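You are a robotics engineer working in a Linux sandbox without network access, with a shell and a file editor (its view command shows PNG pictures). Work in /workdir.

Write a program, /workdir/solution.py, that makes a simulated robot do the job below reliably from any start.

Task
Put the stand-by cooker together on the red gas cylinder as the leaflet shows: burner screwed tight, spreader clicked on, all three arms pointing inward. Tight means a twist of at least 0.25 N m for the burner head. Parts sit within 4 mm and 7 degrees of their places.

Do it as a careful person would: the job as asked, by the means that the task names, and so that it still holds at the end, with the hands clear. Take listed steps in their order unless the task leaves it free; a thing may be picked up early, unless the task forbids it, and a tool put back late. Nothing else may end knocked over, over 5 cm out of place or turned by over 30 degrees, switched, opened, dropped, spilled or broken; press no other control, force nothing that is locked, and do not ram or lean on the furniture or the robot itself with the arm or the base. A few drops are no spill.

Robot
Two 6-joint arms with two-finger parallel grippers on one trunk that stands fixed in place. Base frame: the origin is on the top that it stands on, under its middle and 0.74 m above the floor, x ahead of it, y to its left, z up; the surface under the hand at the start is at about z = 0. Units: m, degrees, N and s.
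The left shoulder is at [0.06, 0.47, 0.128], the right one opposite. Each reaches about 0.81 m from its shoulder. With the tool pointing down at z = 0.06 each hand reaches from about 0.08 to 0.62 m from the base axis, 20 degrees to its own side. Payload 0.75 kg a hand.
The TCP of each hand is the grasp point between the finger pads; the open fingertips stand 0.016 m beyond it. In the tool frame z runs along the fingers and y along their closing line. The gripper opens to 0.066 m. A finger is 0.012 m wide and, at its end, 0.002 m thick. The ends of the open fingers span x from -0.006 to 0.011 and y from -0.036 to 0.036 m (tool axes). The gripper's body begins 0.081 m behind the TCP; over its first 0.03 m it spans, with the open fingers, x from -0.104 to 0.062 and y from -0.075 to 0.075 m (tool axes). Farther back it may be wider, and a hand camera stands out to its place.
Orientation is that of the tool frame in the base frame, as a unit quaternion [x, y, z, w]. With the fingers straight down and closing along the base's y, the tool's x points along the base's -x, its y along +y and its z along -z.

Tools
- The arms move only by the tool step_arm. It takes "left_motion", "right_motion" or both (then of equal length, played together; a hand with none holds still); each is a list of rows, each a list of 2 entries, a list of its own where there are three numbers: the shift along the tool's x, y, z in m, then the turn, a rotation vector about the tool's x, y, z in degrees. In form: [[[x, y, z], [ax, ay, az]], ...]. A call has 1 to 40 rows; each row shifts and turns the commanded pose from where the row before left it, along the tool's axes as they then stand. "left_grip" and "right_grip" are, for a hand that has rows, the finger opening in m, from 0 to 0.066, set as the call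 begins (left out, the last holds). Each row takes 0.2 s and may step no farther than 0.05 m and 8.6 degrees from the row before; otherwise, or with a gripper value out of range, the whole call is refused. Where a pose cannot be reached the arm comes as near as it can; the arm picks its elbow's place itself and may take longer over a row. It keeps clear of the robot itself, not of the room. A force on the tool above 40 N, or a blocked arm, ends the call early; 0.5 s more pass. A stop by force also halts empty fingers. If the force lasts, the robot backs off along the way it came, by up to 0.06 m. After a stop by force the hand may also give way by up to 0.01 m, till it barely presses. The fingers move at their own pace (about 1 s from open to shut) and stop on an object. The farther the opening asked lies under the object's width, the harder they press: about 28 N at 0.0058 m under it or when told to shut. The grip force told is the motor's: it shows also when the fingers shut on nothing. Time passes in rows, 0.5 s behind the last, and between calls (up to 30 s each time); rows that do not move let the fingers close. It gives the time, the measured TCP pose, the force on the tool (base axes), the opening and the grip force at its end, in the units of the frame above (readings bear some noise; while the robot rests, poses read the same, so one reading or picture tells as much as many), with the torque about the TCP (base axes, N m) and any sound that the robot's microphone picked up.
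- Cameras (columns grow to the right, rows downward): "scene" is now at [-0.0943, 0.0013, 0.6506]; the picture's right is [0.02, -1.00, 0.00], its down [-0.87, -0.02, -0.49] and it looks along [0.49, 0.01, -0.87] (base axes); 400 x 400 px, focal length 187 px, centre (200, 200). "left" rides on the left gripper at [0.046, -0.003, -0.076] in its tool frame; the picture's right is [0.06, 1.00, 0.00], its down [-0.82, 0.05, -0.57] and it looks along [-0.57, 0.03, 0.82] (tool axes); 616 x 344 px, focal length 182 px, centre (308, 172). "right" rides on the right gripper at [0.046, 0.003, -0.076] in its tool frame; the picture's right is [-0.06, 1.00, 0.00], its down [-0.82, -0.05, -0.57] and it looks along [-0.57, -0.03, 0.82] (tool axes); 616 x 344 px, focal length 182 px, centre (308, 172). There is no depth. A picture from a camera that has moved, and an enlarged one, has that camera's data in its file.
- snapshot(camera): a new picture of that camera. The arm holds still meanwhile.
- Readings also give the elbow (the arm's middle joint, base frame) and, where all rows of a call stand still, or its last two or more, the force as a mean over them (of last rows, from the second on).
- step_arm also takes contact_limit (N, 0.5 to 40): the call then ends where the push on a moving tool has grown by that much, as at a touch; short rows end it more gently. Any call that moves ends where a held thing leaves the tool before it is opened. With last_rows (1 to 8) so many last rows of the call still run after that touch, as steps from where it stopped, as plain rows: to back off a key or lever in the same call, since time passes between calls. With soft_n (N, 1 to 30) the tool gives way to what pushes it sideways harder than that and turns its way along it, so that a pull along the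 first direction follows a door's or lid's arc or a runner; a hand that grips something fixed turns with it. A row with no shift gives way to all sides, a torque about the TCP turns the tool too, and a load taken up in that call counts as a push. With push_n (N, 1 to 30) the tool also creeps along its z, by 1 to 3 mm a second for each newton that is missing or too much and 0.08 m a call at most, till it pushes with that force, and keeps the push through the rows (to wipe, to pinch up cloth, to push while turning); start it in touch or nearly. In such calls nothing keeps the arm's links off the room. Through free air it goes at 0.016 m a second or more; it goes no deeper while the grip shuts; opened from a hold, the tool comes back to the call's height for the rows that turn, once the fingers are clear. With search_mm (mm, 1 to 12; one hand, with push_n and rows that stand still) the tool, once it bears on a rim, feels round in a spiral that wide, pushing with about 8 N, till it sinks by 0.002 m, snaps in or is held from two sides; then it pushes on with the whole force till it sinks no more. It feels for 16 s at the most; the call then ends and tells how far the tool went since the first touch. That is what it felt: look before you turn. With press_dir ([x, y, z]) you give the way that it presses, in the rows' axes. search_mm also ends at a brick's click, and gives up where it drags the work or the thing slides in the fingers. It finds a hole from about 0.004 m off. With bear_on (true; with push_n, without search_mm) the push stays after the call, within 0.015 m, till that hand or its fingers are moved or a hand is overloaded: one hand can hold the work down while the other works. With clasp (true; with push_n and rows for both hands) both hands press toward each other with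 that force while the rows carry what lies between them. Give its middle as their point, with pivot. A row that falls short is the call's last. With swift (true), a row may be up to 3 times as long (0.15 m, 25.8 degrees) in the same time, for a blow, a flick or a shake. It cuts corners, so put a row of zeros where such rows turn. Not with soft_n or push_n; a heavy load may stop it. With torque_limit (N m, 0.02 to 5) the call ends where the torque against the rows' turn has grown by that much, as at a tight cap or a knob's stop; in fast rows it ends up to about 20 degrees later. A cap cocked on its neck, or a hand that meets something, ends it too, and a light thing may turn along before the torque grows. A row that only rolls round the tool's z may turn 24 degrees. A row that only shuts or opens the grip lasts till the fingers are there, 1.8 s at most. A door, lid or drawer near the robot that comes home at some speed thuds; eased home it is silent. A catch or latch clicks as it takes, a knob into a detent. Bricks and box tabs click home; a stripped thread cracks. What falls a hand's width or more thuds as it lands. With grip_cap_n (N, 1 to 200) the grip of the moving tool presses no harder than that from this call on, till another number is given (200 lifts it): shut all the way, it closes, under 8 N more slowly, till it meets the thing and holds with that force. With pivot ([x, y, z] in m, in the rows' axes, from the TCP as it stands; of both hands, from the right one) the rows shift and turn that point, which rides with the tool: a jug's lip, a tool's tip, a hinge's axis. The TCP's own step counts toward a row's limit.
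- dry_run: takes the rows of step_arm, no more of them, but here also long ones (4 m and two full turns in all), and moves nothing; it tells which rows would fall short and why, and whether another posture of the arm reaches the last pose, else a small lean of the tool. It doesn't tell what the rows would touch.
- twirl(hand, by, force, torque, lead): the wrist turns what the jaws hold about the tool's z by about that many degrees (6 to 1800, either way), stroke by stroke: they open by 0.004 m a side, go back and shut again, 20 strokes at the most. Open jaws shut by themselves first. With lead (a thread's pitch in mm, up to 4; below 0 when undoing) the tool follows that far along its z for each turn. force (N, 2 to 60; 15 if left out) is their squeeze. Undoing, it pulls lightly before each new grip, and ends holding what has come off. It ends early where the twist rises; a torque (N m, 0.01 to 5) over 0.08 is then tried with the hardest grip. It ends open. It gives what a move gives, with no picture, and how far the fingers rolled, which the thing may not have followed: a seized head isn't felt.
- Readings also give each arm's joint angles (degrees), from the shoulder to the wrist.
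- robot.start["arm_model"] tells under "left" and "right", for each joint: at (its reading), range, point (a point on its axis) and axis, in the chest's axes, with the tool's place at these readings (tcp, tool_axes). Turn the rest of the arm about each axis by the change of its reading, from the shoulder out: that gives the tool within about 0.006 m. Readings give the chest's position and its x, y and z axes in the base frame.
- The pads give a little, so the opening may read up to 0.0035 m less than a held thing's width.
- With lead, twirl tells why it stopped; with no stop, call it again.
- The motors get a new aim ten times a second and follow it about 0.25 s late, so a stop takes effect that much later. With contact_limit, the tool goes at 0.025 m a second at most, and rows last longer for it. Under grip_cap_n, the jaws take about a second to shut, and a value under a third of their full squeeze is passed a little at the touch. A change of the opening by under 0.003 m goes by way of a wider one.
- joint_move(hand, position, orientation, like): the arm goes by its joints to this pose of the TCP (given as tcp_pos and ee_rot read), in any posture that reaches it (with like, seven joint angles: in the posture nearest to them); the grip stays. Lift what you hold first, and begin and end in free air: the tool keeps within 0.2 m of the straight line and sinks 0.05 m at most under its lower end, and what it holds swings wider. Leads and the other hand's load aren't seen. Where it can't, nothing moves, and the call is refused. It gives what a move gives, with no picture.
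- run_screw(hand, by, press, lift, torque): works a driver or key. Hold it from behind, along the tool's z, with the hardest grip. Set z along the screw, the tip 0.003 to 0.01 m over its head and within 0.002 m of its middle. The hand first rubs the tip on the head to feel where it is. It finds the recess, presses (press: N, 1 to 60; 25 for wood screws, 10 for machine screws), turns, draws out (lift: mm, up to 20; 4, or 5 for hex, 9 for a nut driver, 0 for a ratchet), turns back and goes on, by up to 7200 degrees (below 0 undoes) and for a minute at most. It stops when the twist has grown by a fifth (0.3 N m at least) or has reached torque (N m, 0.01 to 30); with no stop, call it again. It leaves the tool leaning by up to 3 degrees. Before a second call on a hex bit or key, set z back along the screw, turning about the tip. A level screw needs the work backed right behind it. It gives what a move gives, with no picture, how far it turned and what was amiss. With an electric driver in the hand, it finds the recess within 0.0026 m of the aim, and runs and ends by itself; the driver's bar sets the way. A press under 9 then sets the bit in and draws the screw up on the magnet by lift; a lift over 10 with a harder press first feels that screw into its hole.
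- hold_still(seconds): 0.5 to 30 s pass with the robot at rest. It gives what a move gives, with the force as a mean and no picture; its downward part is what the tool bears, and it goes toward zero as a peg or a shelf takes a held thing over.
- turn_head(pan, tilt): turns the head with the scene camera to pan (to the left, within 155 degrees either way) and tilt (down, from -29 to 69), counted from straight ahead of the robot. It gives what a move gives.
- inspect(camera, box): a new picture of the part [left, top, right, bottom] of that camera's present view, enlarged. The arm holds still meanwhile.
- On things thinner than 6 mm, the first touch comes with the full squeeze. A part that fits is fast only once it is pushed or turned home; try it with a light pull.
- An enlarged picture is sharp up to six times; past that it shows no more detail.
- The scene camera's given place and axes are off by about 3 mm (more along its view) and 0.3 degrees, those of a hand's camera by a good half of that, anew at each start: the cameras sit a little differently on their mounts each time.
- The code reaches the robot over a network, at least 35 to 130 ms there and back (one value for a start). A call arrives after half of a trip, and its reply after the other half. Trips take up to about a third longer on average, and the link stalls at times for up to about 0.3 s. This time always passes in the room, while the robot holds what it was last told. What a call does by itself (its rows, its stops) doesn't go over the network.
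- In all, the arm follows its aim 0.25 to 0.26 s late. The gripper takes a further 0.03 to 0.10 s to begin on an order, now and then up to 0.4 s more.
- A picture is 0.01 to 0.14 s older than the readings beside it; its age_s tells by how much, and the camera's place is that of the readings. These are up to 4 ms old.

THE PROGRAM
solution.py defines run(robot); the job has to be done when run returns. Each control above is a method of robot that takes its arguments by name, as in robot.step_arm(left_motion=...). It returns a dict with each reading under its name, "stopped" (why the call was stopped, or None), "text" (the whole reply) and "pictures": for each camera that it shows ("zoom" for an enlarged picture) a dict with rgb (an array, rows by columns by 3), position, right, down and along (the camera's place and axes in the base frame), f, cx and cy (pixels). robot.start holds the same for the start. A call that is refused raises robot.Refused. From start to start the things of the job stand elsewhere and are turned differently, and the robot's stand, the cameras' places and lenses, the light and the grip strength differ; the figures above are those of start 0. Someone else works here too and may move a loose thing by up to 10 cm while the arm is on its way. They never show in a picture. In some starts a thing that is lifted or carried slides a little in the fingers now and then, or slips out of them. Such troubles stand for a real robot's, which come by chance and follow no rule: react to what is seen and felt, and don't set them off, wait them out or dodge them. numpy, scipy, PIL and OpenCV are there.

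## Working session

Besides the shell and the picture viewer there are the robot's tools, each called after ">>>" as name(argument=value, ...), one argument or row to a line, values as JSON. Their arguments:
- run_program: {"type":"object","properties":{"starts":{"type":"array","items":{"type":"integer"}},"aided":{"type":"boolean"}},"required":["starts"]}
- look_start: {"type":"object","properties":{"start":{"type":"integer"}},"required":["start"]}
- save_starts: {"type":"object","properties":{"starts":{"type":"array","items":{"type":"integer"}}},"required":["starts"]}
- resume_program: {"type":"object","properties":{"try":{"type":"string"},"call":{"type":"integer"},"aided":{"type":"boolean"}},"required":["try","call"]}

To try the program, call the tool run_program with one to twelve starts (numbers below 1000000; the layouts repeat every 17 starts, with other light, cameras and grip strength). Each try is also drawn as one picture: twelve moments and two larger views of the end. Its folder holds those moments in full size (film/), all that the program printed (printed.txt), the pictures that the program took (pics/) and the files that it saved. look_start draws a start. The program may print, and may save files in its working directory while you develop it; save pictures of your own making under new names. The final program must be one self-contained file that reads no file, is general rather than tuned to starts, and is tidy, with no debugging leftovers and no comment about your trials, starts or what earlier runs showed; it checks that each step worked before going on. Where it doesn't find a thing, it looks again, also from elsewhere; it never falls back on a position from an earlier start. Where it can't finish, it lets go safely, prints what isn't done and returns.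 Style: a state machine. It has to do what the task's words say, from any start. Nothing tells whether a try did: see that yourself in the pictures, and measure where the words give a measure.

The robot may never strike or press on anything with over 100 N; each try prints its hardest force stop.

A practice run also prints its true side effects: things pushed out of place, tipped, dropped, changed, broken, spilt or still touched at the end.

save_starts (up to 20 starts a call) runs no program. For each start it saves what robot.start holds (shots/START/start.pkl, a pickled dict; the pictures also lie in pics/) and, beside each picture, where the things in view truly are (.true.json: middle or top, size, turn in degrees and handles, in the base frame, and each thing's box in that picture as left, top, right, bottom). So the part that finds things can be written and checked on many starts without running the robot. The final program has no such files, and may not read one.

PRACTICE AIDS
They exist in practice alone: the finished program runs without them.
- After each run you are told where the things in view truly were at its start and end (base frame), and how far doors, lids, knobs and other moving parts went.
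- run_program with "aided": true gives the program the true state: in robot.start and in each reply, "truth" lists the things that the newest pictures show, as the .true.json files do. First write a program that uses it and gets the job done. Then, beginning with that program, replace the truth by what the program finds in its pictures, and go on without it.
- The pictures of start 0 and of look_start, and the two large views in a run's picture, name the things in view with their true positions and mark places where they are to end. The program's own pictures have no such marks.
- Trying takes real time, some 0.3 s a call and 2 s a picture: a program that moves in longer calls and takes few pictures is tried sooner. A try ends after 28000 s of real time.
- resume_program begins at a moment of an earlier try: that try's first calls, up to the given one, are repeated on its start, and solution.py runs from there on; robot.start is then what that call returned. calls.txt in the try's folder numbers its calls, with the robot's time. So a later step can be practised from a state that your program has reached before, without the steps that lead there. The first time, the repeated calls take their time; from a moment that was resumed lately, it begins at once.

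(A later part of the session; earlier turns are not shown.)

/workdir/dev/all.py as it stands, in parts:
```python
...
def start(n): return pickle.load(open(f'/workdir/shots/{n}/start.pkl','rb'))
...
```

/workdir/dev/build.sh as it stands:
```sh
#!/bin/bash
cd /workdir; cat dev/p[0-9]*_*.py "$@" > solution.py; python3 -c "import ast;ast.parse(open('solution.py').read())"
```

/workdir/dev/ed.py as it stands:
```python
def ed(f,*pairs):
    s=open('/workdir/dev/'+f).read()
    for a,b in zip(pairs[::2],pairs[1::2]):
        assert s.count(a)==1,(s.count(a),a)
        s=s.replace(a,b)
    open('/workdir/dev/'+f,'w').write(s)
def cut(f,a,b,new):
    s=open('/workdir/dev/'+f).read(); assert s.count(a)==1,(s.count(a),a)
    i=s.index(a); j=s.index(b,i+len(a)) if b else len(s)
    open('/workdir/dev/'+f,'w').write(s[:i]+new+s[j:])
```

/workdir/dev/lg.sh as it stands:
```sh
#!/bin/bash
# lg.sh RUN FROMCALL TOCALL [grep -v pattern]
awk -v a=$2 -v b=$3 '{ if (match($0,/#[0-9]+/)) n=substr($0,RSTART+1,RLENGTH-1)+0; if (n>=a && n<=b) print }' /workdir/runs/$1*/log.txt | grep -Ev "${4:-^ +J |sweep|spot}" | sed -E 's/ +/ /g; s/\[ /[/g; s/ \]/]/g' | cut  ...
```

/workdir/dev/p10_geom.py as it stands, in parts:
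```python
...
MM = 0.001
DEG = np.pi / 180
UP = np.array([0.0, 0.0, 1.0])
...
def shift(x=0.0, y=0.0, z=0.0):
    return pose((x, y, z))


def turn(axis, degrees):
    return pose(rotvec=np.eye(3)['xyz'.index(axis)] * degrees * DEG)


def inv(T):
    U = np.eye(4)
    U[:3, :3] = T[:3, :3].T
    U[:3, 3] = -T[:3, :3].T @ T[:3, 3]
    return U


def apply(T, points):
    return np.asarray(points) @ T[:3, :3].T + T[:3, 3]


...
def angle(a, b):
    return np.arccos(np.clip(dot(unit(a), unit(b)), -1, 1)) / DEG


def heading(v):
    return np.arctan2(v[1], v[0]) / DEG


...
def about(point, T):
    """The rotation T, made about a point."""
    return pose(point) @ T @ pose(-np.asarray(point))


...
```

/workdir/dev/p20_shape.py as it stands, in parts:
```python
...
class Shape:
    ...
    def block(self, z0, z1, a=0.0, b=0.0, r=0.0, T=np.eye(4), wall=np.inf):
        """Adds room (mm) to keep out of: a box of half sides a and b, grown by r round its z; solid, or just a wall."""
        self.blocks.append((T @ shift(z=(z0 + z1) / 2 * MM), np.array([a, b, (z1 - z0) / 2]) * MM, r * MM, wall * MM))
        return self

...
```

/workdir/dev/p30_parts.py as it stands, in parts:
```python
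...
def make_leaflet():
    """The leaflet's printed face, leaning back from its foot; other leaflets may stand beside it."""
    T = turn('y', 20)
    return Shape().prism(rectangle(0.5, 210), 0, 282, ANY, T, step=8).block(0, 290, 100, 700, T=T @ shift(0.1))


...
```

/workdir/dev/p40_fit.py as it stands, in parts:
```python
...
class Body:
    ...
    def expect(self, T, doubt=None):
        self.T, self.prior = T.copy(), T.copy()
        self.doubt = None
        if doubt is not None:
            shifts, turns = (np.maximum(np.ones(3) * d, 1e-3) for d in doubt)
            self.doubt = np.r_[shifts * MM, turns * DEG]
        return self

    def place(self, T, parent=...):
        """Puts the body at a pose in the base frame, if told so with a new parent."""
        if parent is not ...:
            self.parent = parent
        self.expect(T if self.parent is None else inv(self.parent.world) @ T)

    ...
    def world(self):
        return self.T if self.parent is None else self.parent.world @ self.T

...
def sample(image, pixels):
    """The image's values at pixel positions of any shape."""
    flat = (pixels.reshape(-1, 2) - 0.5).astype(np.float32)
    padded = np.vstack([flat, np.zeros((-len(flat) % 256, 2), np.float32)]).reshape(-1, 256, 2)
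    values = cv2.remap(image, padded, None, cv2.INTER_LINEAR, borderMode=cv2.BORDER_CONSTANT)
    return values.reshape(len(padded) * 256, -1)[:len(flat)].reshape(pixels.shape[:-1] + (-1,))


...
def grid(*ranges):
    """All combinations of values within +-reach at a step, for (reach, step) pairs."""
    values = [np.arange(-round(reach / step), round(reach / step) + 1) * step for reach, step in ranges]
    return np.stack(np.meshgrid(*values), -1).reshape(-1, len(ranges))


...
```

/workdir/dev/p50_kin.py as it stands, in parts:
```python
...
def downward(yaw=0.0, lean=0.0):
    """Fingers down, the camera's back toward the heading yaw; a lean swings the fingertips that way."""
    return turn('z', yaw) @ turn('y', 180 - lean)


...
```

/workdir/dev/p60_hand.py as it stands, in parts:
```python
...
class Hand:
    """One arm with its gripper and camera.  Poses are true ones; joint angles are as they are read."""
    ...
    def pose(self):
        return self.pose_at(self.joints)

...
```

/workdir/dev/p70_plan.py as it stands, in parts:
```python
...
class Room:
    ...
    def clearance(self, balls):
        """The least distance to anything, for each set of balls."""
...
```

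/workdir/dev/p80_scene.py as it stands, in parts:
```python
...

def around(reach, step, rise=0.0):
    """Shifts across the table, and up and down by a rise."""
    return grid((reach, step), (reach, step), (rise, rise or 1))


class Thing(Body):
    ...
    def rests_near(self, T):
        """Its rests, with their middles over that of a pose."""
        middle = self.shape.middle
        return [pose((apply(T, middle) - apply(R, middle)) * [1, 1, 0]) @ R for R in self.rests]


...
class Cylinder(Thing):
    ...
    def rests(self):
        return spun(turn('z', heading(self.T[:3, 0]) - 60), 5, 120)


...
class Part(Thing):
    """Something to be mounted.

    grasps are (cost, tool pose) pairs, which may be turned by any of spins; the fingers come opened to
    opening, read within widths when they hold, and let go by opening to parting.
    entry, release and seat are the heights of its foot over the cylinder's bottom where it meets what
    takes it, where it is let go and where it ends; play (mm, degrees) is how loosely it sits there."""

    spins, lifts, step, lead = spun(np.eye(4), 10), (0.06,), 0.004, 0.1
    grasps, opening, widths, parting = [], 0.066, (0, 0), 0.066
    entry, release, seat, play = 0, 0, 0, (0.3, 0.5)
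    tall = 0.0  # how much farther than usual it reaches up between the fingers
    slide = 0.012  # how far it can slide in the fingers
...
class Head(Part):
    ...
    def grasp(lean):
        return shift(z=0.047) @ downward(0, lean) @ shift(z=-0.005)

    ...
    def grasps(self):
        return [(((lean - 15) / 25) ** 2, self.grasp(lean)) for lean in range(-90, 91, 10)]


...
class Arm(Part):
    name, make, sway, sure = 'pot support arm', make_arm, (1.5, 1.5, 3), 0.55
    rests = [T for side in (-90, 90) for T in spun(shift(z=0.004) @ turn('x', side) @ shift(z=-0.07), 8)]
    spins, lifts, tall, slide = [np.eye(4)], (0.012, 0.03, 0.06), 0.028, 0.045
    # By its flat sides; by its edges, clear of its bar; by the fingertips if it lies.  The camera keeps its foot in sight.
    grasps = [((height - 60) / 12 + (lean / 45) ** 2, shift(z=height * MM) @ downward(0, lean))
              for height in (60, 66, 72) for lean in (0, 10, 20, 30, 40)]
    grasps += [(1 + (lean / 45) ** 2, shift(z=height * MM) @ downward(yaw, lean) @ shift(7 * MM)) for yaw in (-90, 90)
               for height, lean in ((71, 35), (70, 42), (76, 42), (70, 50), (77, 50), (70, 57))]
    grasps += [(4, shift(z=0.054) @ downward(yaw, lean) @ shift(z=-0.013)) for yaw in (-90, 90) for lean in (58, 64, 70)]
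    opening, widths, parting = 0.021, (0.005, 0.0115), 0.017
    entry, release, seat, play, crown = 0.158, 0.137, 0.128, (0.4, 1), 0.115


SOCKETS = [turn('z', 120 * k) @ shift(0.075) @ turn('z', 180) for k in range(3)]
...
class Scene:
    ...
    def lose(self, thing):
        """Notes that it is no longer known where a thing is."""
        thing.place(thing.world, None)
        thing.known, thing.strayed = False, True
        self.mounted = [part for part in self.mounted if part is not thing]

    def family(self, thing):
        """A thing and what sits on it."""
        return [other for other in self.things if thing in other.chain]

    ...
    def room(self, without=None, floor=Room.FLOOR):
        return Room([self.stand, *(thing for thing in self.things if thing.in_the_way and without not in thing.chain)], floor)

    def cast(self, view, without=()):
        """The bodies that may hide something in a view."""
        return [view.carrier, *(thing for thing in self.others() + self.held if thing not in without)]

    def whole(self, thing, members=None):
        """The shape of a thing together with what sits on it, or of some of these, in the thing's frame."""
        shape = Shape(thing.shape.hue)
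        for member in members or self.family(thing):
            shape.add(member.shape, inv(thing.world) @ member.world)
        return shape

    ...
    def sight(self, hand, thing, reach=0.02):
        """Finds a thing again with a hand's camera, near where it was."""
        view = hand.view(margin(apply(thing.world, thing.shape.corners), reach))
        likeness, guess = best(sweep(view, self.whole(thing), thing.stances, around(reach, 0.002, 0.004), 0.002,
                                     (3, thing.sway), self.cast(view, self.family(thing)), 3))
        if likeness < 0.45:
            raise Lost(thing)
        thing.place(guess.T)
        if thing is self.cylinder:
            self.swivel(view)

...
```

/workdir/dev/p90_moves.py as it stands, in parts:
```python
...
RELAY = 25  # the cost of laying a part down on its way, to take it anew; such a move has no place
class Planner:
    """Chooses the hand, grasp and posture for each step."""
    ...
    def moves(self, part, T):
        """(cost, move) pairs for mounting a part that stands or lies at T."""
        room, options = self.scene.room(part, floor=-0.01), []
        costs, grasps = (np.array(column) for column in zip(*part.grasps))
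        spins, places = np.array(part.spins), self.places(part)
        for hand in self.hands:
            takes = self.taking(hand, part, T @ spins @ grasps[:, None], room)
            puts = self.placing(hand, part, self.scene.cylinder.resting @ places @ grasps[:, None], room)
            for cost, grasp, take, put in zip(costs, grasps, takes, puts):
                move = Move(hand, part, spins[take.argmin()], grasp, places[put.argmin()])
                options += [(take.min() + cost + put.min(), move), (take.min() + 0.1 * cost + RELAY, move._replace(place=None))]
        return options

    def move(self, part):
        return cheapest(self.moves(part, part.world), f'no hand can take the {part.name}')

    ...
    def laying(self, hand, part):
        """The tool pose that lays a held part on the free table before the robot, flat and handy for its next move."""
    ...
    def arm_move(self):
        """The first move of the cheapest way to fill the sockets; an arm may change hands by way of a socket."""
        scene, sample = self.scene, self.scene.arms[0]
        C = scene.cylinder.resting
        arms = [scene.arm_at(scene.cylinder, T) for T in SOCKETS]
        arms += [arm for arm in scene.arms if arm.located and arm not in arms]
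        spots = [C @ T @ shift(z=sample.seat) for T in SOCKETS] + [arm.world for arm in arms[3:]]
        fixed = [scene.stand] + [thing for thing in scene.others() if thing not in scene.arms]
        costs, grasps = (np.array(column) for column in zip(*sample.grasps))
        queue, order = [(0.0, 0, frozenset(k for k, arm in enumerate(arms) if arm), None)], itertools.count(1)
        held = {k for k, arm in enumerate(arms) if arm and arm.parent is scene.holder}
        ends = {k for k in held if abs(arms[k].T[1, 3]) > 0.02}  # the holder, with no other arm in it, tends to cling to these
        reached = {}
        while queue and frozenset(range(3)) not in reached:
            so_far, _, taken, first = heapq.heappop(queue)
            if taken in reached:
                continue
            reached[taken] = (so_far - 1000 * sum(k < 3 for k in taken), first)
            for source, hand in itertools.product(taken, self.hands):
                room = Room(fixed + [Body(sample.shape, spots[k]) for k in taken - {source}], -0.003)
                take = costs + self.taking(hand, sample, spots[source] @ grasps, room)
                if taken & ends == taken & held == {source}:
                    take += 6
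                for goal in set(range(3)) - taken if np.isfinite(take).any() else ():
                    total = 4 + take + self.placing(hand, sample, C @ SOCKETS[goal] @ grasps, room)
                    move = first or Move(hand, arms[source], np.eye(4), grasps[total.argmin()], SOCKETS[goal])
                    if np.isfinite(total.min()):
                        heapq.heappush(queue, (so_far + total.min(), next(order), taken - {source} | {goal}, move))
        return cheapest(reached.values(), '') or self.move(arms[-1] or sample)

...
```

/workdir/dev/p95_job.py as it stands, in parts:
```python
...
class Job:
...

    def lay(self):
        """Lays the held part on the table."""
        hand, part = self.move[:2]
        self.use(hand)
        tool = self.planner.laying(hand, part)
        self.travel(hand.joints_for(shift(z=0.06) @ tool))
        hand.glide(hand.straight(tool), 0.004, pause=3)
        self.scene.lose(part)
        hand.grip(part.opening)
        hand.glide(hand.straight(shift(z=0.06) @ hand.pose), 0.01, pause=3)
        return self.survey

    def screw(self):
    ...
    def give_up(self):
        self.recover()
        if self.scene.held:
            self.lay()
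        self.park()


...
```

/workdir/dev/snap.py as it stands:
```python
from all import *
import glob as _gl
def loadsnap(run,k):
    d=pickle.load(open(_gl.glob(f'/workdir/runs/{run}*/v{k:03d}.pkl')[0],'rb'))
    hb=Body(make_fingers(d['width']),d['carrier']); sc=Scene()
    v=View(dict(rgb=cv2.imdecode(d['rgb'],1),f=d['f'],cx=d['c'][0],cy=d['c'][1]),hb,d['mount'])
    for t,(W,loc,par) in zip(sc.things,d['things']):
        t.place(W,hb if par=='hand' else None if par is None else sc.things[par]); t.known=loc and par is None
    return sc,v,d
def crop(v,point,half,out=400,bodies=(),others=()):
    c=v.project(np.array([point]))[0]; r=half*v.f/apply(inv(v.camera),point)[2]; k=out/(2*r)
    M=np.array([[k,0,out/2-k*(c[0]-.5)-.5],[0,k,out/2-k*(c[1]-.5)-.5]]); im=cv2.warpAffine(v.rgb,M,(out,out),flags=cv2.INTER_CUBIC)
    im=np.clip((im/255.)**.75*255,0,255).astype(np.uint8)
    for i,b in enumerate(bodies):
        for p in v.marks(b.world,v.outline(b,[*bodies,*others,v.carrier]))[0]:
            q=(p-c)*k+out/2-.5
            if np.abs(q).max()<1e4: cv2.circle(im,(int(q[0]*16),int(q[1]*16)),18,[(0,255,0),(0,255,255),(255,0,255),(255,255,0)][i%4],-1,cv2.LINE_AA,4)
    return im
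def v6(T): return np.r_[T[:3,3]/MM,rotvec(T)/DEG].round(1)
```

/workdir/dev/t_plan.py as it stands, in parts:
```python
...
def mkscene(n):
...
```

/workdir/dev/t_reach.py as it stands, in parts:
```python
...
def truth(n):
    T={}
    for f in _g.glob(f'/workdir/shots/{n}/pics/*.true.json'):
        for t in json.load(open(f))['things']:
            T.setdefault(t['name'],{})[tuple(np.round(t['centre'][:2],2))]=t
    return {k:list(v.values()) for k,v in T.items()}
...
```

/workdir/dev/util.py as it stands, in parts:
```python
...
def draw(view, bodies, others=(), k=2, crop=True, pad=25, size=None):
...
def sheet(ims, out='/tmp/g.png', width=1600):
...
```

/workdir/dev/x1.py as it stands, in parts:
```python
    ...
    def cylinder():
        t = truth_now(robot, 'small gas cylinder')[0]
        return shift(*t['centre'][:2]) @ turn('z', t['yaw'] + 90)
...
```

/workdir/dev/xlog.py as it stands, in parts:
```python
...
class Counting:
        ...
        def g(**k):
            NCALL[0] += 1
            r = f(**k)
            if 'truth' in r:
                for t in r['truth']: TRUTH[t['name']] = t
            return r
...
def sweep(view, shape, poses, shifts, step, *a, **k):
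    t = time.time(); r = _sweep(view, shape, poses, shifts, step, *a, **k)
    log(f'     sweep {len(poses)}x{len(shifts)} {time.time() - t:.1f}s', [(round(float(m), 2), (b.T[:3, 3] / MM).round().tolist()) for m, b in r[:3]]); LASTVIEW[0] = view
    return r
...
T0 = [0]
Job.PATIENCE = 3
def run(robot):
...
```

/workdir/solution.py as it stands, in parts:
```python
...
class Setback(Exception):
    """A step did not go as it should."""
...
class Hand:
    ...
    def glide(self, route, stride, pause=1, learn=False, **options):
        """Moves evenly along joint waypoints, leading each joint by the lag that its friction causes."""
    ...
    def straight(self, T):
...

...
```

```bash
cd /workdir/dev; grep -c 'def press\|def wind' p95_job.py; cat > t_lie.py <<'E'
from t_plan import *
from snap import v6
for n,foot,rv in ((2,(456.6,285.4),(-58.5,61.7,75.3)),(3,(490.9,191.6),(-53.4,64.9,67.2))):
    robot=types.SimpleNamespace(start=start(n)); hands=[Hand(robot,h) for h in('left','right')]
    sc=mkscene(n); P=Planner(sc,hands); sc.shield.place(sc.cylinder.T@shift(z=.158),sc.cylinder); sc.mounted.append(sc.shield)
    R=pose(rotvec=np.array(rv)*DEG); hd=heading(R[:3,2]); c=truth(n)['burner head'][0]['centre']
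    sc.head.expect(shift(*c)@turn('z',hd)@turn('y',78)@shift(z=-.0315)); T0=sc.tray.T.copy()
    print(n,'heading',hd,'tray',v6(T0),'top',apply(sc.head.T,[0,0,.057]))
    for dy in (-.008,-.004,0,.004,.008):
        sc.tray.expect(shift(y=dy)@T0)
        o=sorted(P.moves(sc.head,sc.head.T),key=lambda o:o[0])[:5]
        print(dy,[(round(c,1),m.hand.name[0],round(angle(m.grasp[:3,2],-UP)*np.sign(m.grasp[0,2])),round(angle((sc.head.T@m.spin@m.grasp)[:3,2],-UP)),m.place is None) for c,m in o])
E
python3 t_lie.py
```

```text
2
  leaflet True [0.5094 0.0933] -0.0
2 heading 88.83605033263024 tray [356.  541.6   0.   -0.1  -0.1   0.6] top [0.4565 0.3359 0.0293]
-0.008 [(np.float64(11.7), 'l', 80, 2, False), (np.float64(29.3), 'l', 90, 12, True), (np.float64(29.4), 'l', 80, 2, True), (np.float64(inf), 'l', -90, 168, False), (np.float64(inf), 'l', -90, 168, True)]
-0.004 [(np.float64(9.0), 'l', 70, 8, False), (np.float64(10.2), 'l', 80, 2, False), (np.float64(19.0), 'l', -80, 2, False), (np.float64(26.2), 'l', -90, 12, False), (np.float64(27.3), 'l', 90, 12, True)]
0 [(np.float64(6.4), 'l', 50, 28, False), (np.float64(6.6), 'l', 60, 18, False), (np.float64(6.9), 'l', 70, 8, False), (np.float64(8.8), 'l', 80, 2, False), (np.float64(15.8), 'l', -70, 8, False)]
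0.004 [(np.float64(4.3), 'l', 50, 28, False), (np.float64(4.6), 'l', 60, 18, False), (np.float64(5.5), 'l', 70, 8, False), (np.float64(8.0), 'l', 80, 2, False), (np.float64(10.9), 'l', -50, 28, False)]
0.008 [(np.float64(3.7), 'l', 60, 18, False), (np.float64(4.2), 'l', 50, 28, False), (np.float64(4.9), 'l', 70, 8, False), (np.float64(8.0), 'l', 80, 2, False), (np.float64(9.9), 'l', -50, 28, False)]
  leaflet True [ 0.5695 -0.0002] -0.0
3 heading 79.92441750788755 tray [429.7 460.   -0.   -0.    0.3   0. ] top [0.4944 0.2436 0.0293]
-0.008 [(np.float64(5.4), 'l', 60, 20, False), (np.float64(5.9), 'l', 50, 29, False), (np.float64(6.1), 'l', 70, 12, False), (np.float64(9.3), 'l', 80, 10, False), (np.float64(12.4), 'l', -60, 20, False)]
-0.004 [(np.float64(4.3), 'l', 50, 29, False), (np.float64(4.3), 'l', 60, 20, False), (np.float64(5.0), 'l', 40, 39, False), (np.float64(5.2), 'l', 70, 12, False), (np.float64(8.4), 'l', 80, 10, False)]
0 [(np.float64(3.0), 'l', 50, 29, False), (np.float64(3.5), 'l', 60, 20, False), (np.float64(4.9), 'l', 40, 39, False), (np.float64(4.9), 'l', 70, 12, False), (np.float64(8.3), 'l', 80, 10, False)]
0.004 [(np.float64(2.1), 'l', 50, 29, False), (np.float64(3.2), 'l', 60, 20, False), (np.float64(4.9), 'l', 40, 39, False), (np.float64(4.9), 'l', 70, 12, False), (np.float64(7.2), 'l', -40, 39, False)]
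0.008 [(np.float64(2.0), 'l', 50, 29, False), (np.float64(3.2), 'l', 60, 20, False), (np.float64(4.9), 'l', 40, 39, False), (np.float64(4.9), 'l', 70, 8, False), (np.float64(6.9), 'l', -40, 39, False)]
```

```bash
cd /workdir/dev; python3 - <<'E'
from ed import *
ed('p30_parts.py','''other leaflets may stand beside it."""''','''other leaflets may stand to its right."""''','.block(0, 290, 100, 700, T=T @ shift(0.1))','.block(0, 290, 100, 470, T=T @ shift(0.1, -0.25))')
E
python3 - <<'E'
from snap import *
import types
ims=[]
for run,k in (('031_start224',29),('030_start207',26),('030_start206',22)):
    sc,v,d=loadsnap(run,k); h=sc.head
    T0=h.world.copy()
    for rise in (0.004,):
        r=sweep(v,sc.whole(h),h.stances,around(.02,.002,rise),.002,(3,h.sway),sc.cast(v,[h]),3)
        print(run,v6(T0),[(round(l,2),v6(b.T)[:3],round(angle(b.T[:3,2],UP))) for l,b in r])
    ims.append(draw(v,[r[0][1]],size=(530,500),pad=60))
sheet(ims,'/tmp/g.png',1620)
E
```

```text
031_start224 [494.3 196.3   6.7 -52.5  65.5  66.4] [(np.float64(0.36), array([452.6, 235.4,  21.7]), 79), (np.float64(0.35), array([541.5, 240.8,  22.4]), 81), (np.float64(0.32), array([525.8, 238.7,  14.2]), 74)]
030_start207 [490.9 191.6  20.9 -53.4  64.9  67.2] [(np.float64(0.71), array([490.9, 191.6,  20.9]), 78), (np.float64(0.27), array([456.5, 216.1,  13.7]), 76), (np.float64(0.27), array([499.4, 211. ,  14.3]), 74)]
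030_start206 [456.6 285.4  18.9 -58.5  61.7  75.3] [(np.float64(0.75), array([456.6, 285.4,  18.8]), 78), (np.float64(0.5), array([461.7, 286.7,  24.6]), 78), (np.float64(0.36), array([457.4, 327.5,  -3.4]), 3)]
```

View /tmp/g.png

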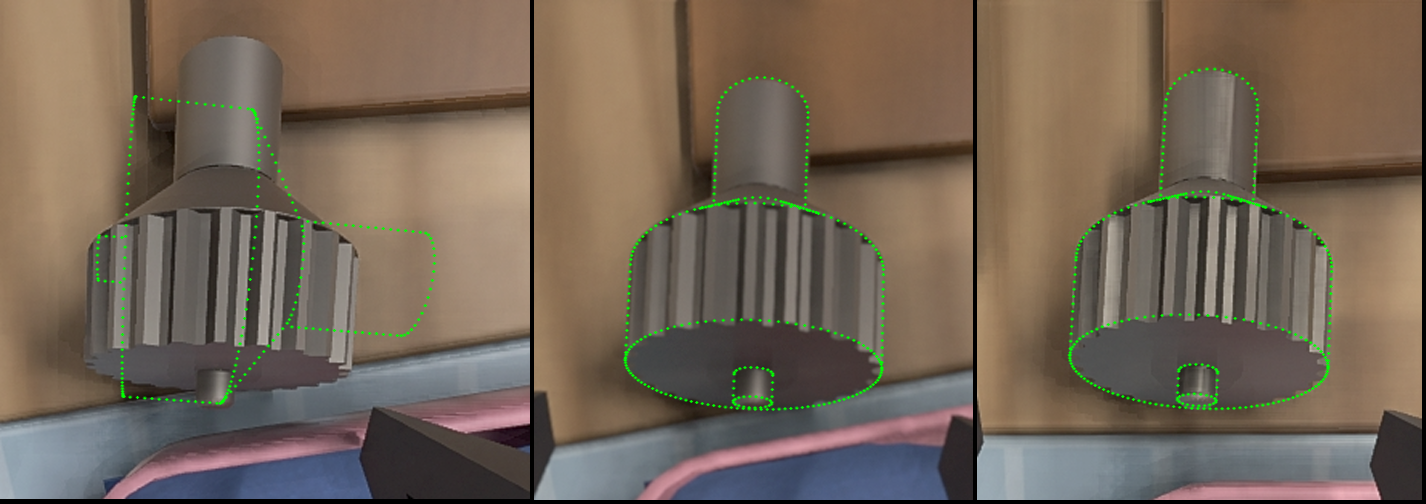

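```bash
cd /workdir/dev; python3 - <<'E'
from snap import *
import time
sc,v,d=loadsnap('031_start224',29); h=sc.head
print('cam',v6(v.camera),'tool',v6(v.carrier.T))
def f(r): return [(round(float(l),2),v6(b.T)[:3].tolist(),round(angle(b.T[:3,2],UP)),round(heading(b.T[:3,2]))) for l,b in r[:3]]
c=apply(h.T,h.shape.middle)
for name,st,sh,cnt in (('all',h.stances,around(.02,.002,.004),10),('z8',h.stances,grid((.02,.002),(.02,.002),(.008,.004)),6),('own z12',[h.T],grid((.02,.002),(.02,.002),(.016,.004)),6),
   ('tilts',[about(c,pose(rotvec=h.T[:3,1]*a*DEG))@h.T for a in (-12,0,12)],grid((.02,.002),(.02,.002),(.016,.004)),6)):
    t=time.time(); r=sweep(v,sc.whole(h),st,sh,.002,(3,h.sway),sc.cast(v,[h]),cnt); print(name,f(r),round(time.time()-t,1))
sheet([draw(v,[r[0][1]],size=(530,500),pad=60)],'/tmp/g.png',600)
E
grep -n -E 'calibrated|orient' ../runs/031_start224/log.txt | cut -c1-220;  W=200 ./lg.sh 031_start224 110 113
```

```text
cam [484.5 244.1 155.1  12.2 169.2  24. ] tool [ 499.   260.9   67.3  104.1 -133.4   26.4]
all [(0.68, [483.3, 190.9, 21.2], 78, 80), (0.36, [452.6, 235.4, 21.7], 79, -14), (0.35, [541.5, 240.8, 22.4], 81, -175)] 0.9
z8 [(0.69, [483.3, 190.9, 21.2], 78, 80), (0.36, [452.6, 235.4, 21.7], 79, -14), (0.35, [541.5, 240.8, 22.4], 81, -175)] 0.7
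own z12 [(0.68, [483.3, 190.9, 21.2], 78, 80), (0.68, [483.3, 190.9, 21.1], 78, 79), (0.32, [477.6, 215.7, -0.3], 81, 78)] 0.4
tilts [(0.68, [483.3, 190.9, 21.2], 78, 80), (0.41, [482.5, 180.9, 0.5], 86, 80), (0.32, [487.7, 204.5, 6.1], 91, 79)] 0.4
35:   orient 0.28 [  7.9 -10.9   1.2   7.  -11.6   7.8] v001
36:   orient 0.22 [-5.1  8.2 -5.3 -5.9  6.8  4.9] v002
37:   orient 0.31 [ 3.6 11.  10.9  0.1 -0.6  2.5] v003
38:   orient 0.26 [  8.6  -8.5   7.7   2.6 -12.5  -0.9] v004
39:  calibrated right inf [0. 0. 0. 0. 0. 0. 0. 0. 0. 0. 0. 0.] mount [ 0.6 -0.7 -1.4 -0.1  0.1  0.2]
40:!! calibrate Setback('the right hand could not be calibrated')
71:   orient 0.75 [-1.7 -2.1 -3.9  1.3 -2.  -0.4] v005
72:   orient 0.72 [ 2.9  3.4 -0.7  0.4 -0.1 -0.5] v006
73:   orient 0.72 [ 0.3  2.1 -1.   0.6 -0.1  0. ] v007
74:   orient 0.7 [ 1.6  1.5  0.8  0.2 -0.1 -0.5] v008
75:  calibrated right 1.3 [-0.9 -0.3  0.8  1.8 -1.1 -1.3  0.7  0.3 -2.1 -4.5  2.2  0.3] mount [ 0.5 -0.7 -1.3 -0.1  0.1  0.2]
86:   orient 0.71 [ -5.4  -0.4 -12.2  -2.2  -4.3   1.5] v009
87:   orient 0.75 [-1.4 -3.6 -3.5 -0.4 -0.5  0.4] v010
88:   orient 0.69 [-1.4  0.6 -2.2 -0.4  0.3 -0.1] v011
89:   orient 0.68 [ 0.5 -1.4 -2.1 -0.  -0.4  0.2] v012
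90:  calibrated left 2.0 [-1.  -0.2 -0.4  3.7 -0.6 -1.6  0.4  0.5 -2.3 -4.3  5.6  0.7] mount [-0.3 -0.1 -1.7  0.1 -0.  -0.1]
== choose #110 t=223 real=522
== pick #110 t=223 real=523 left burner head grasp[-4.3 0. 49.5 0. 120. 0.] place[0. 0. 0. -0. -0. -140.]
 #111 l step16 {'left_grip': 0.066} t=232 p=[499. 260.9 67.3] F=[-0.1 1.4 2.7] tw=-0.04 r=86.9 w=65.8 
 sight burner head [494.3 196.3 6.7 -52.5 65.5 66.4] moved [0. 0. 0.] v029
!! pick Lost('the burner head is not where it was')
== recover #112 t=232 real=529
 #113 l step1 {'left_grip': 0.066} t=233 p=[498.9 260.9 67.] F=[-1.2 0.6 1.8] tw=-0.04 r=86.9 w=65.8 
```

```bash
cd /workdir/dev; python3 - <<'E'
from ed import *
ed('p80_scene.py','''def around(reach, step, rise=0.0):
    """Shifts across the table, and up and down by a rise."""
    return grid((reach, step), (reach, step), (rise, rise or 1))''','''def around(reach, step, rise=0.0):
    """Shifts across the table, and up and down by a rise."""
    return grid((reach, step), (reach, step), (rise, 2 * step))''',
'around(reach, 0.002, 0.004), 0.002,','around(reach, 0.002, 0.008), 0.002,','self.cast(view, self.family(thing)), 3))','self.cast(view, self.family(thing)), 8))')
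E
cat > t_drop.py <<'E'
from t_plan import *
from snap import v6
rng=np.random.default_rng(int(sys.argv[1])); kind=sys.argv[3]
def lean(G): return round(angle(G[:3,2],-UP))
for it in range(int(sys.argv[2])):
    n=rng.integers(17)
    robot=types.SimpleNamespace(start=start(n)); hands=[Hand(robot,h) for h in('left','right')]
    sc=mkscene(n); P=Planner(sc,hands); C=sc.cylinder.T
    for p in (sc.shield,sc.head,sc.spreader)[:3 if kind=='arm' else 1]: p.place(C@shift(z=p.seat),sc.cylinder); sc.mounted.append(p)
    if kind=='arm':
        k=rng.integers(3)
        for a,S in list(zip(sc.arms,rng.permutation(3)))[:k]: a.place(C@SOCKETS[S]@shift(z=a.seat),sc.cylinder); sc.mounted.append(a)
        part=sc.arms[k]
    else: part=sc.head
    sc.lose(part)
    while 1:
        a=rng.uniform(0,6.28); p=C[:3,3]+rng.uniform(.11,.22)*np.array([np.cos(a),np.sin(a),0])
        T=part.rests[rng.integers(len(part.rests))]; T=pose(p)@T
        if sc.room(floor=-1).clearance(np.pad(apply(T,part.shape.skin),((0,0),(0,1)))[None])[0]>0.001 and p[0]>0.06: break
    part.place(T,None); part.known=True; o=[f'L{n} p{p[:2].round(2)} r{np.linalg.norm(p-C[:3,3]):.2f} k{len(sc.mounted)-3}']; t0=time.time()
    for step in range(7):
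        if all(p in sc.mounted for p in ([part] if kind!='arm' else sc.arms)): o.append('OK'); break
        try: m=P.arm_move() if kind=='arm' else P.move(part)
        except Setback as e: o.append('FAIL '+str(e)); break
        q=m.part; tag=f"{m.hand.name[0]}{'*' if q.parent is None else ''}L{lean(m.grasp)}"
        if m.place is None:
            q.place(m.hand.pose@inv(m.grasp),m.hand.body); q.T=inv(m.grasp)
            try: tool=P.laying(m.hand,q)
            except Setback as e: o.append('FAIL '+str(e)); break
            q.place(min(q.rests_near(tool@q.T),key=lambda R:angle(R[:3,2],(tool@q.T)[:3,2])+(kind=='arm')*angle(R[:3,0],(tool@q.T)[:3,0])),None); o.append(tag+f'>lay{tool[:2,3].round(2)}')
        else:
            q.place(C@m.place@shift(z=q.seat),sc.cylinder); o.append(tag+f'>{round(heading(m.place[:3,3])/120)%3}')
            if q not in sc.mounted: sc.mounted.append(q)
    print(' '.join(o),f'{time.time()-t0:.0f}s',flush=True)
E
nproc; (python3 t_drop.py 1 22 arm > /tmp/a.txt 2>&1 & python3 t_drop.py 2 16 head > /tmp/b.txt 2>&1; wait); grep -v leaflet /tmp/a.txt /tmp/b.txt -h
```

```text
2
L8 p[0.43 0.15] r0.21 k1 rL42>2 rL42>1 l*L64>0 OK 2s
L5 p[0.16 0.15] r0.17 k2 l*L70>1 OK 0s
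L1 p[0.3 0.3] r0.16 k0 lL0>1 rL40>0 l*L70>2 OK 3s
L16 p[0.24 0.18] r0.16 k0 rL42>0 rL0>2 l*L70>1 OK 4s
L1 p[ 0.32 -0.02] r0.17 k2 l*L64>0 OK 0s
L4 p[ 0.1  -0.19] r0.20 k2 r*L70>2 OK 0s
L10 p[0.12 0.16] r0.19 k2 l*L58>1 OK 0s
L0 p[0.49 0.15] r0.20 k0 rL50>0 rL10>2 FAIL no hand can take the pot support arm 1s
L14 p[0.29 0.16] r0.13 k2 l*L64>2 OK 0s
L11 p[0.09 0.13] r0.21 k1 rL20>2 l*L58>1 OK 1s
L13 p[0.39 0.31] r0.20 k1 rL30>2 l*L58>1 OK 1s
L5 p[0.38 0.19] r0.15 k0 rL42>0 rL10>2 l*L70>1 OK 3s
L5 p[0.22 0.13] r0.11 k0 rL42>0 rL10>2 FAIL no hand can take the pot support arm 2s
L10 p[0.46 0.28] r0.18 k0 lL0>0 lL42>1 l*L58>2 OK 3s
L6 p[0.11 0.05] r0.21 k0 rL42>0 rL0>2 l*L70>1 OK 3s
L5 p[0.21 0.2 ] r0.17 k1 rL10>2 l*L70>1 OK 1s
L3 p[0.32 0.2 ] r0.19 k2 l*L70>1 OK 0s
L11 p[0.14 0.19] r0.18 k2 FAIL no hand can take the pot support arm 0s
L9 p[0.16 0.07] r0.15 k1 rL10>2 FAIL no hand can take the pot support arm 1s
L1 p[0.29 0.28] r0.14 k0 lL0>2 rL40>0 FAIL no hand can take the pot support arm 1s
L15 p[0.09 0.08] r0.13 k1 lL0>1 rL10>2 l*L58>0 OK 2s
L4 p[ 0.1  -0.05] r0.13 k0 rL42>0 rL0>2 FAIL no hand can take the pot support arm 1s
L14 p[0.25 0.22] r0.20 k-2 l*L50>0 OK 0s
L7 p[ 0.11 -0.04] r0.19 k-2 r*L70>0 OK 1s
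L16 p[0.4  0.07] r0.14 k-2 l*L50>0 OK 1s
L3 p[0.16 0.08] r0.18 k-2 l*L80>0 OK 1s
L7 p[ 0.12 -0.09] r0.22 k-2 r*L50>0 OK 1s
L11 p[0.2  0.19] r0.13 k-2 l*L50>0 OK 0s
L5 p[0.1  0.05] r0.21 k-2 r*L50>0 OK 1s
L13 p[0.25 0.3 ] r0.21 k-2 l*L50>0 OK 0s
L8 p[0.36 0.18] r0.21 k-2 l*L50>0 OK 0s
L8 p[0.16 0.08] r0.17 k-2 l*L50>0 OK 0s
L10 p[0.16 0.04] r0.20 k-2 l*L60>0 OK 1s
L7 p[0.13 0.06] r0.13 k-2 l*L60>0 OK 1s
L1 p[0.19 0.29] r0.22 k-2 l*L50>0 OK 1s
L10 p[0.38 0.29] r0.13 k-2 l*L50>0 OK 1s
L13 p[0.16 0.12] r0.18 k-2 l*L50>0 OK 0s
L10 p[0.49 0.1 ] r0.19 k-2 l*L70>0 OK 1s
```

```bash
cd /workdir/dev; python3 - <<'E'
from ed import *
ed('p80_scene.py','''    grasps are (cost, tool pose) pairs, which may be turned by any of spins; the fingers come opened to
    opening, read within widths when they hold, and let go by opening to parting.''','''    grasps are (cost, tool pose) pairs, which may be turned by any of spins; those of infinite cost serve
    only to lay it elsewhere.  The fingers come opened to opening, read within widths when they hold, and
    let go by opening to parting.''',
"return [(((lean - 15) / 25) ** 2, self.grasp(lean)) for lean in range(-90, 91, 10)]","return [(((lean - 15) / 25) ** 2 if abs(lean) < 75 else np.inf, self.grasp(lean)) for lean in range(-110, 111, 10)]",
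'''for lean in (58, 64, 70)]
''','''for lean in (58, 64, 70)]
    grasps += [(np.inf, shift(z=height * MM) @ downward(yaw, lean) @ shift(z=-0.013)) for yaw in (-90, 90)
               for height in (40, 62, 84) for lean in (-115, -90, -65, 65, 90, 115)]
''')
ed('p90_moves.py','take.min() + 0.1 * cost + RELAY','take.min() + RELAY',
'''        costs, grasps = (np.array(column) for column in zip(*sample.grasps))
''','''        costs, grasps = (np.array(column) for column in zip(*(pair for pair in sample.grasps if np.isfinite(pair[0]))))
''')
E
(python3 t_drop.py 1 22 arm > /tmp/a.txt 2>&1 & python3 t_drop.py 5 22 arm > /tmp/b.txt 2>&1; wait); grep -v leaflet /tmp/a.txt /tmp/b.txt -h | grep -E 'lay|FAIL|Err|line'
```

```text
L0 p[0.49 0.15] r0.20 k0 rL50>0 rL10>2 l*L90>lay[0.14 0.19] l*L70>1 OK 9s
L5 p[0.22 0.13] r0.11 k0 rL42>0 rL10>2 FAIL no hand can take the pot support arm 2s
L11 p[0.14 0.19] r0.18 k2 l*L90>lay[ 0.14 -0.04] r*L70>2 OK 7s
L9 p[0.16 0.07] r0.15 k1 rL10>2 l*L90>lay[0.13 0.2 ] l*L58>0 OK 4s
L1 p[0.29 0.28] r0.14 k0 lL0>2 rL40>0 l*L90>lay[0.11 0.07] l*L58>1 OK 6s
L4 p[ 0.1  -0.05] r0.13 k0 rL42>0 rL0>2 FAIL no hand can take the pot support arm 1s
L13 p[0.2  0.27] r0.21 k0 rL30>2 lL0>1 rL30>2 l*L90>lay[ 0.17 -0.06] r*L70>0 OK 7s
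L11 p[0.17 0.06] r0.14 k1 rL50>0 l*L115>lay[0.13 0.23] l*L58>1 OK 7s
L12 p[0.12 0.07] r0.13 k0 rL42>0 rL10>2 l*L90>lay[0.14 0.19] l*L58>1 OK 7s
L8 p[0.14 0.07] r0.18 k1 rL42>1 l*L90>lay[0.13 0.07] rL42>0 rL42>2 l*L70>1 OK 7s
L15 p[0.31 0.2 ] r0.15 k1 rL42>0 l*L65>lay[0.09 0.19] l*L70>1 OK 6s
L5 p[0.3  0.22] r0.16 k0 rL42>0 rL10>2 l*L90>lay[0.14 0.19] l*L70>1 OK 10s
L8 p[0.35 0.12] r0.15 k1 rL0>2 l*L90>lay[0.14 0.11] l*L58>0 OK 5s
L15 p[ 0.32 -0.05] r0.15 k1 rL42>0 r*L90>lay[ 0.11 -0.06] r*L115>lay[ 0.1  -0.04] r*L115>lay[ 0.1  -0.04] r*L115>lay[ 0.1  -0.04] r*L115>lay[ 0.1  -0.04] r*L115>lay[ 0.1  -0.04] 18s
L13 p[0.46 0.14] r0.13 k1 lL0>1 rL30>2 FAIL no hand can take the pot support arm 1s
L3 p[0.36 0.18] r0.18 k1 rL42>0 l*L90>lay[0.14 0.11] l*L70>1 OK 5s
```

```bash
cd /workdir/dev; python3 - <<'E'
from ed import *
ed('p95_job.py','''    def lay(self):
        """Lays the held part on the table."""
''','''    def lay(self):
        """Lays down a part that can't go to its place as it is held; this counts as a setback."""
        self.put_down()
        raise Setback(f'the {self.move.part.name} has to be taken anew')

    def put_down(self):
''','''        hand.glide(hand.straight(shift(z=0.06) @ hand.pose), 0.01, pause=3)
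        return self.survey
''','''        hand.glide(hand.straight(hand.pose @ shift(z=-0.03)), 0.01, pause=3)
''','''        if self.scene.held:
            self.lay()
''','''        if self.scene.held:
            self.put_down()
''')
ed('xlog.py','Job.PATIENCE = 3','Job.PATIENCE = 4')
E
cd ..; dev/build.sh dev/xlog.py; python3 -m pyflakes solution.py 2>/dev/null | head; python3 -c "import ast;ast.parse(open('solution.py').read())"
```

```text
(no output)
```

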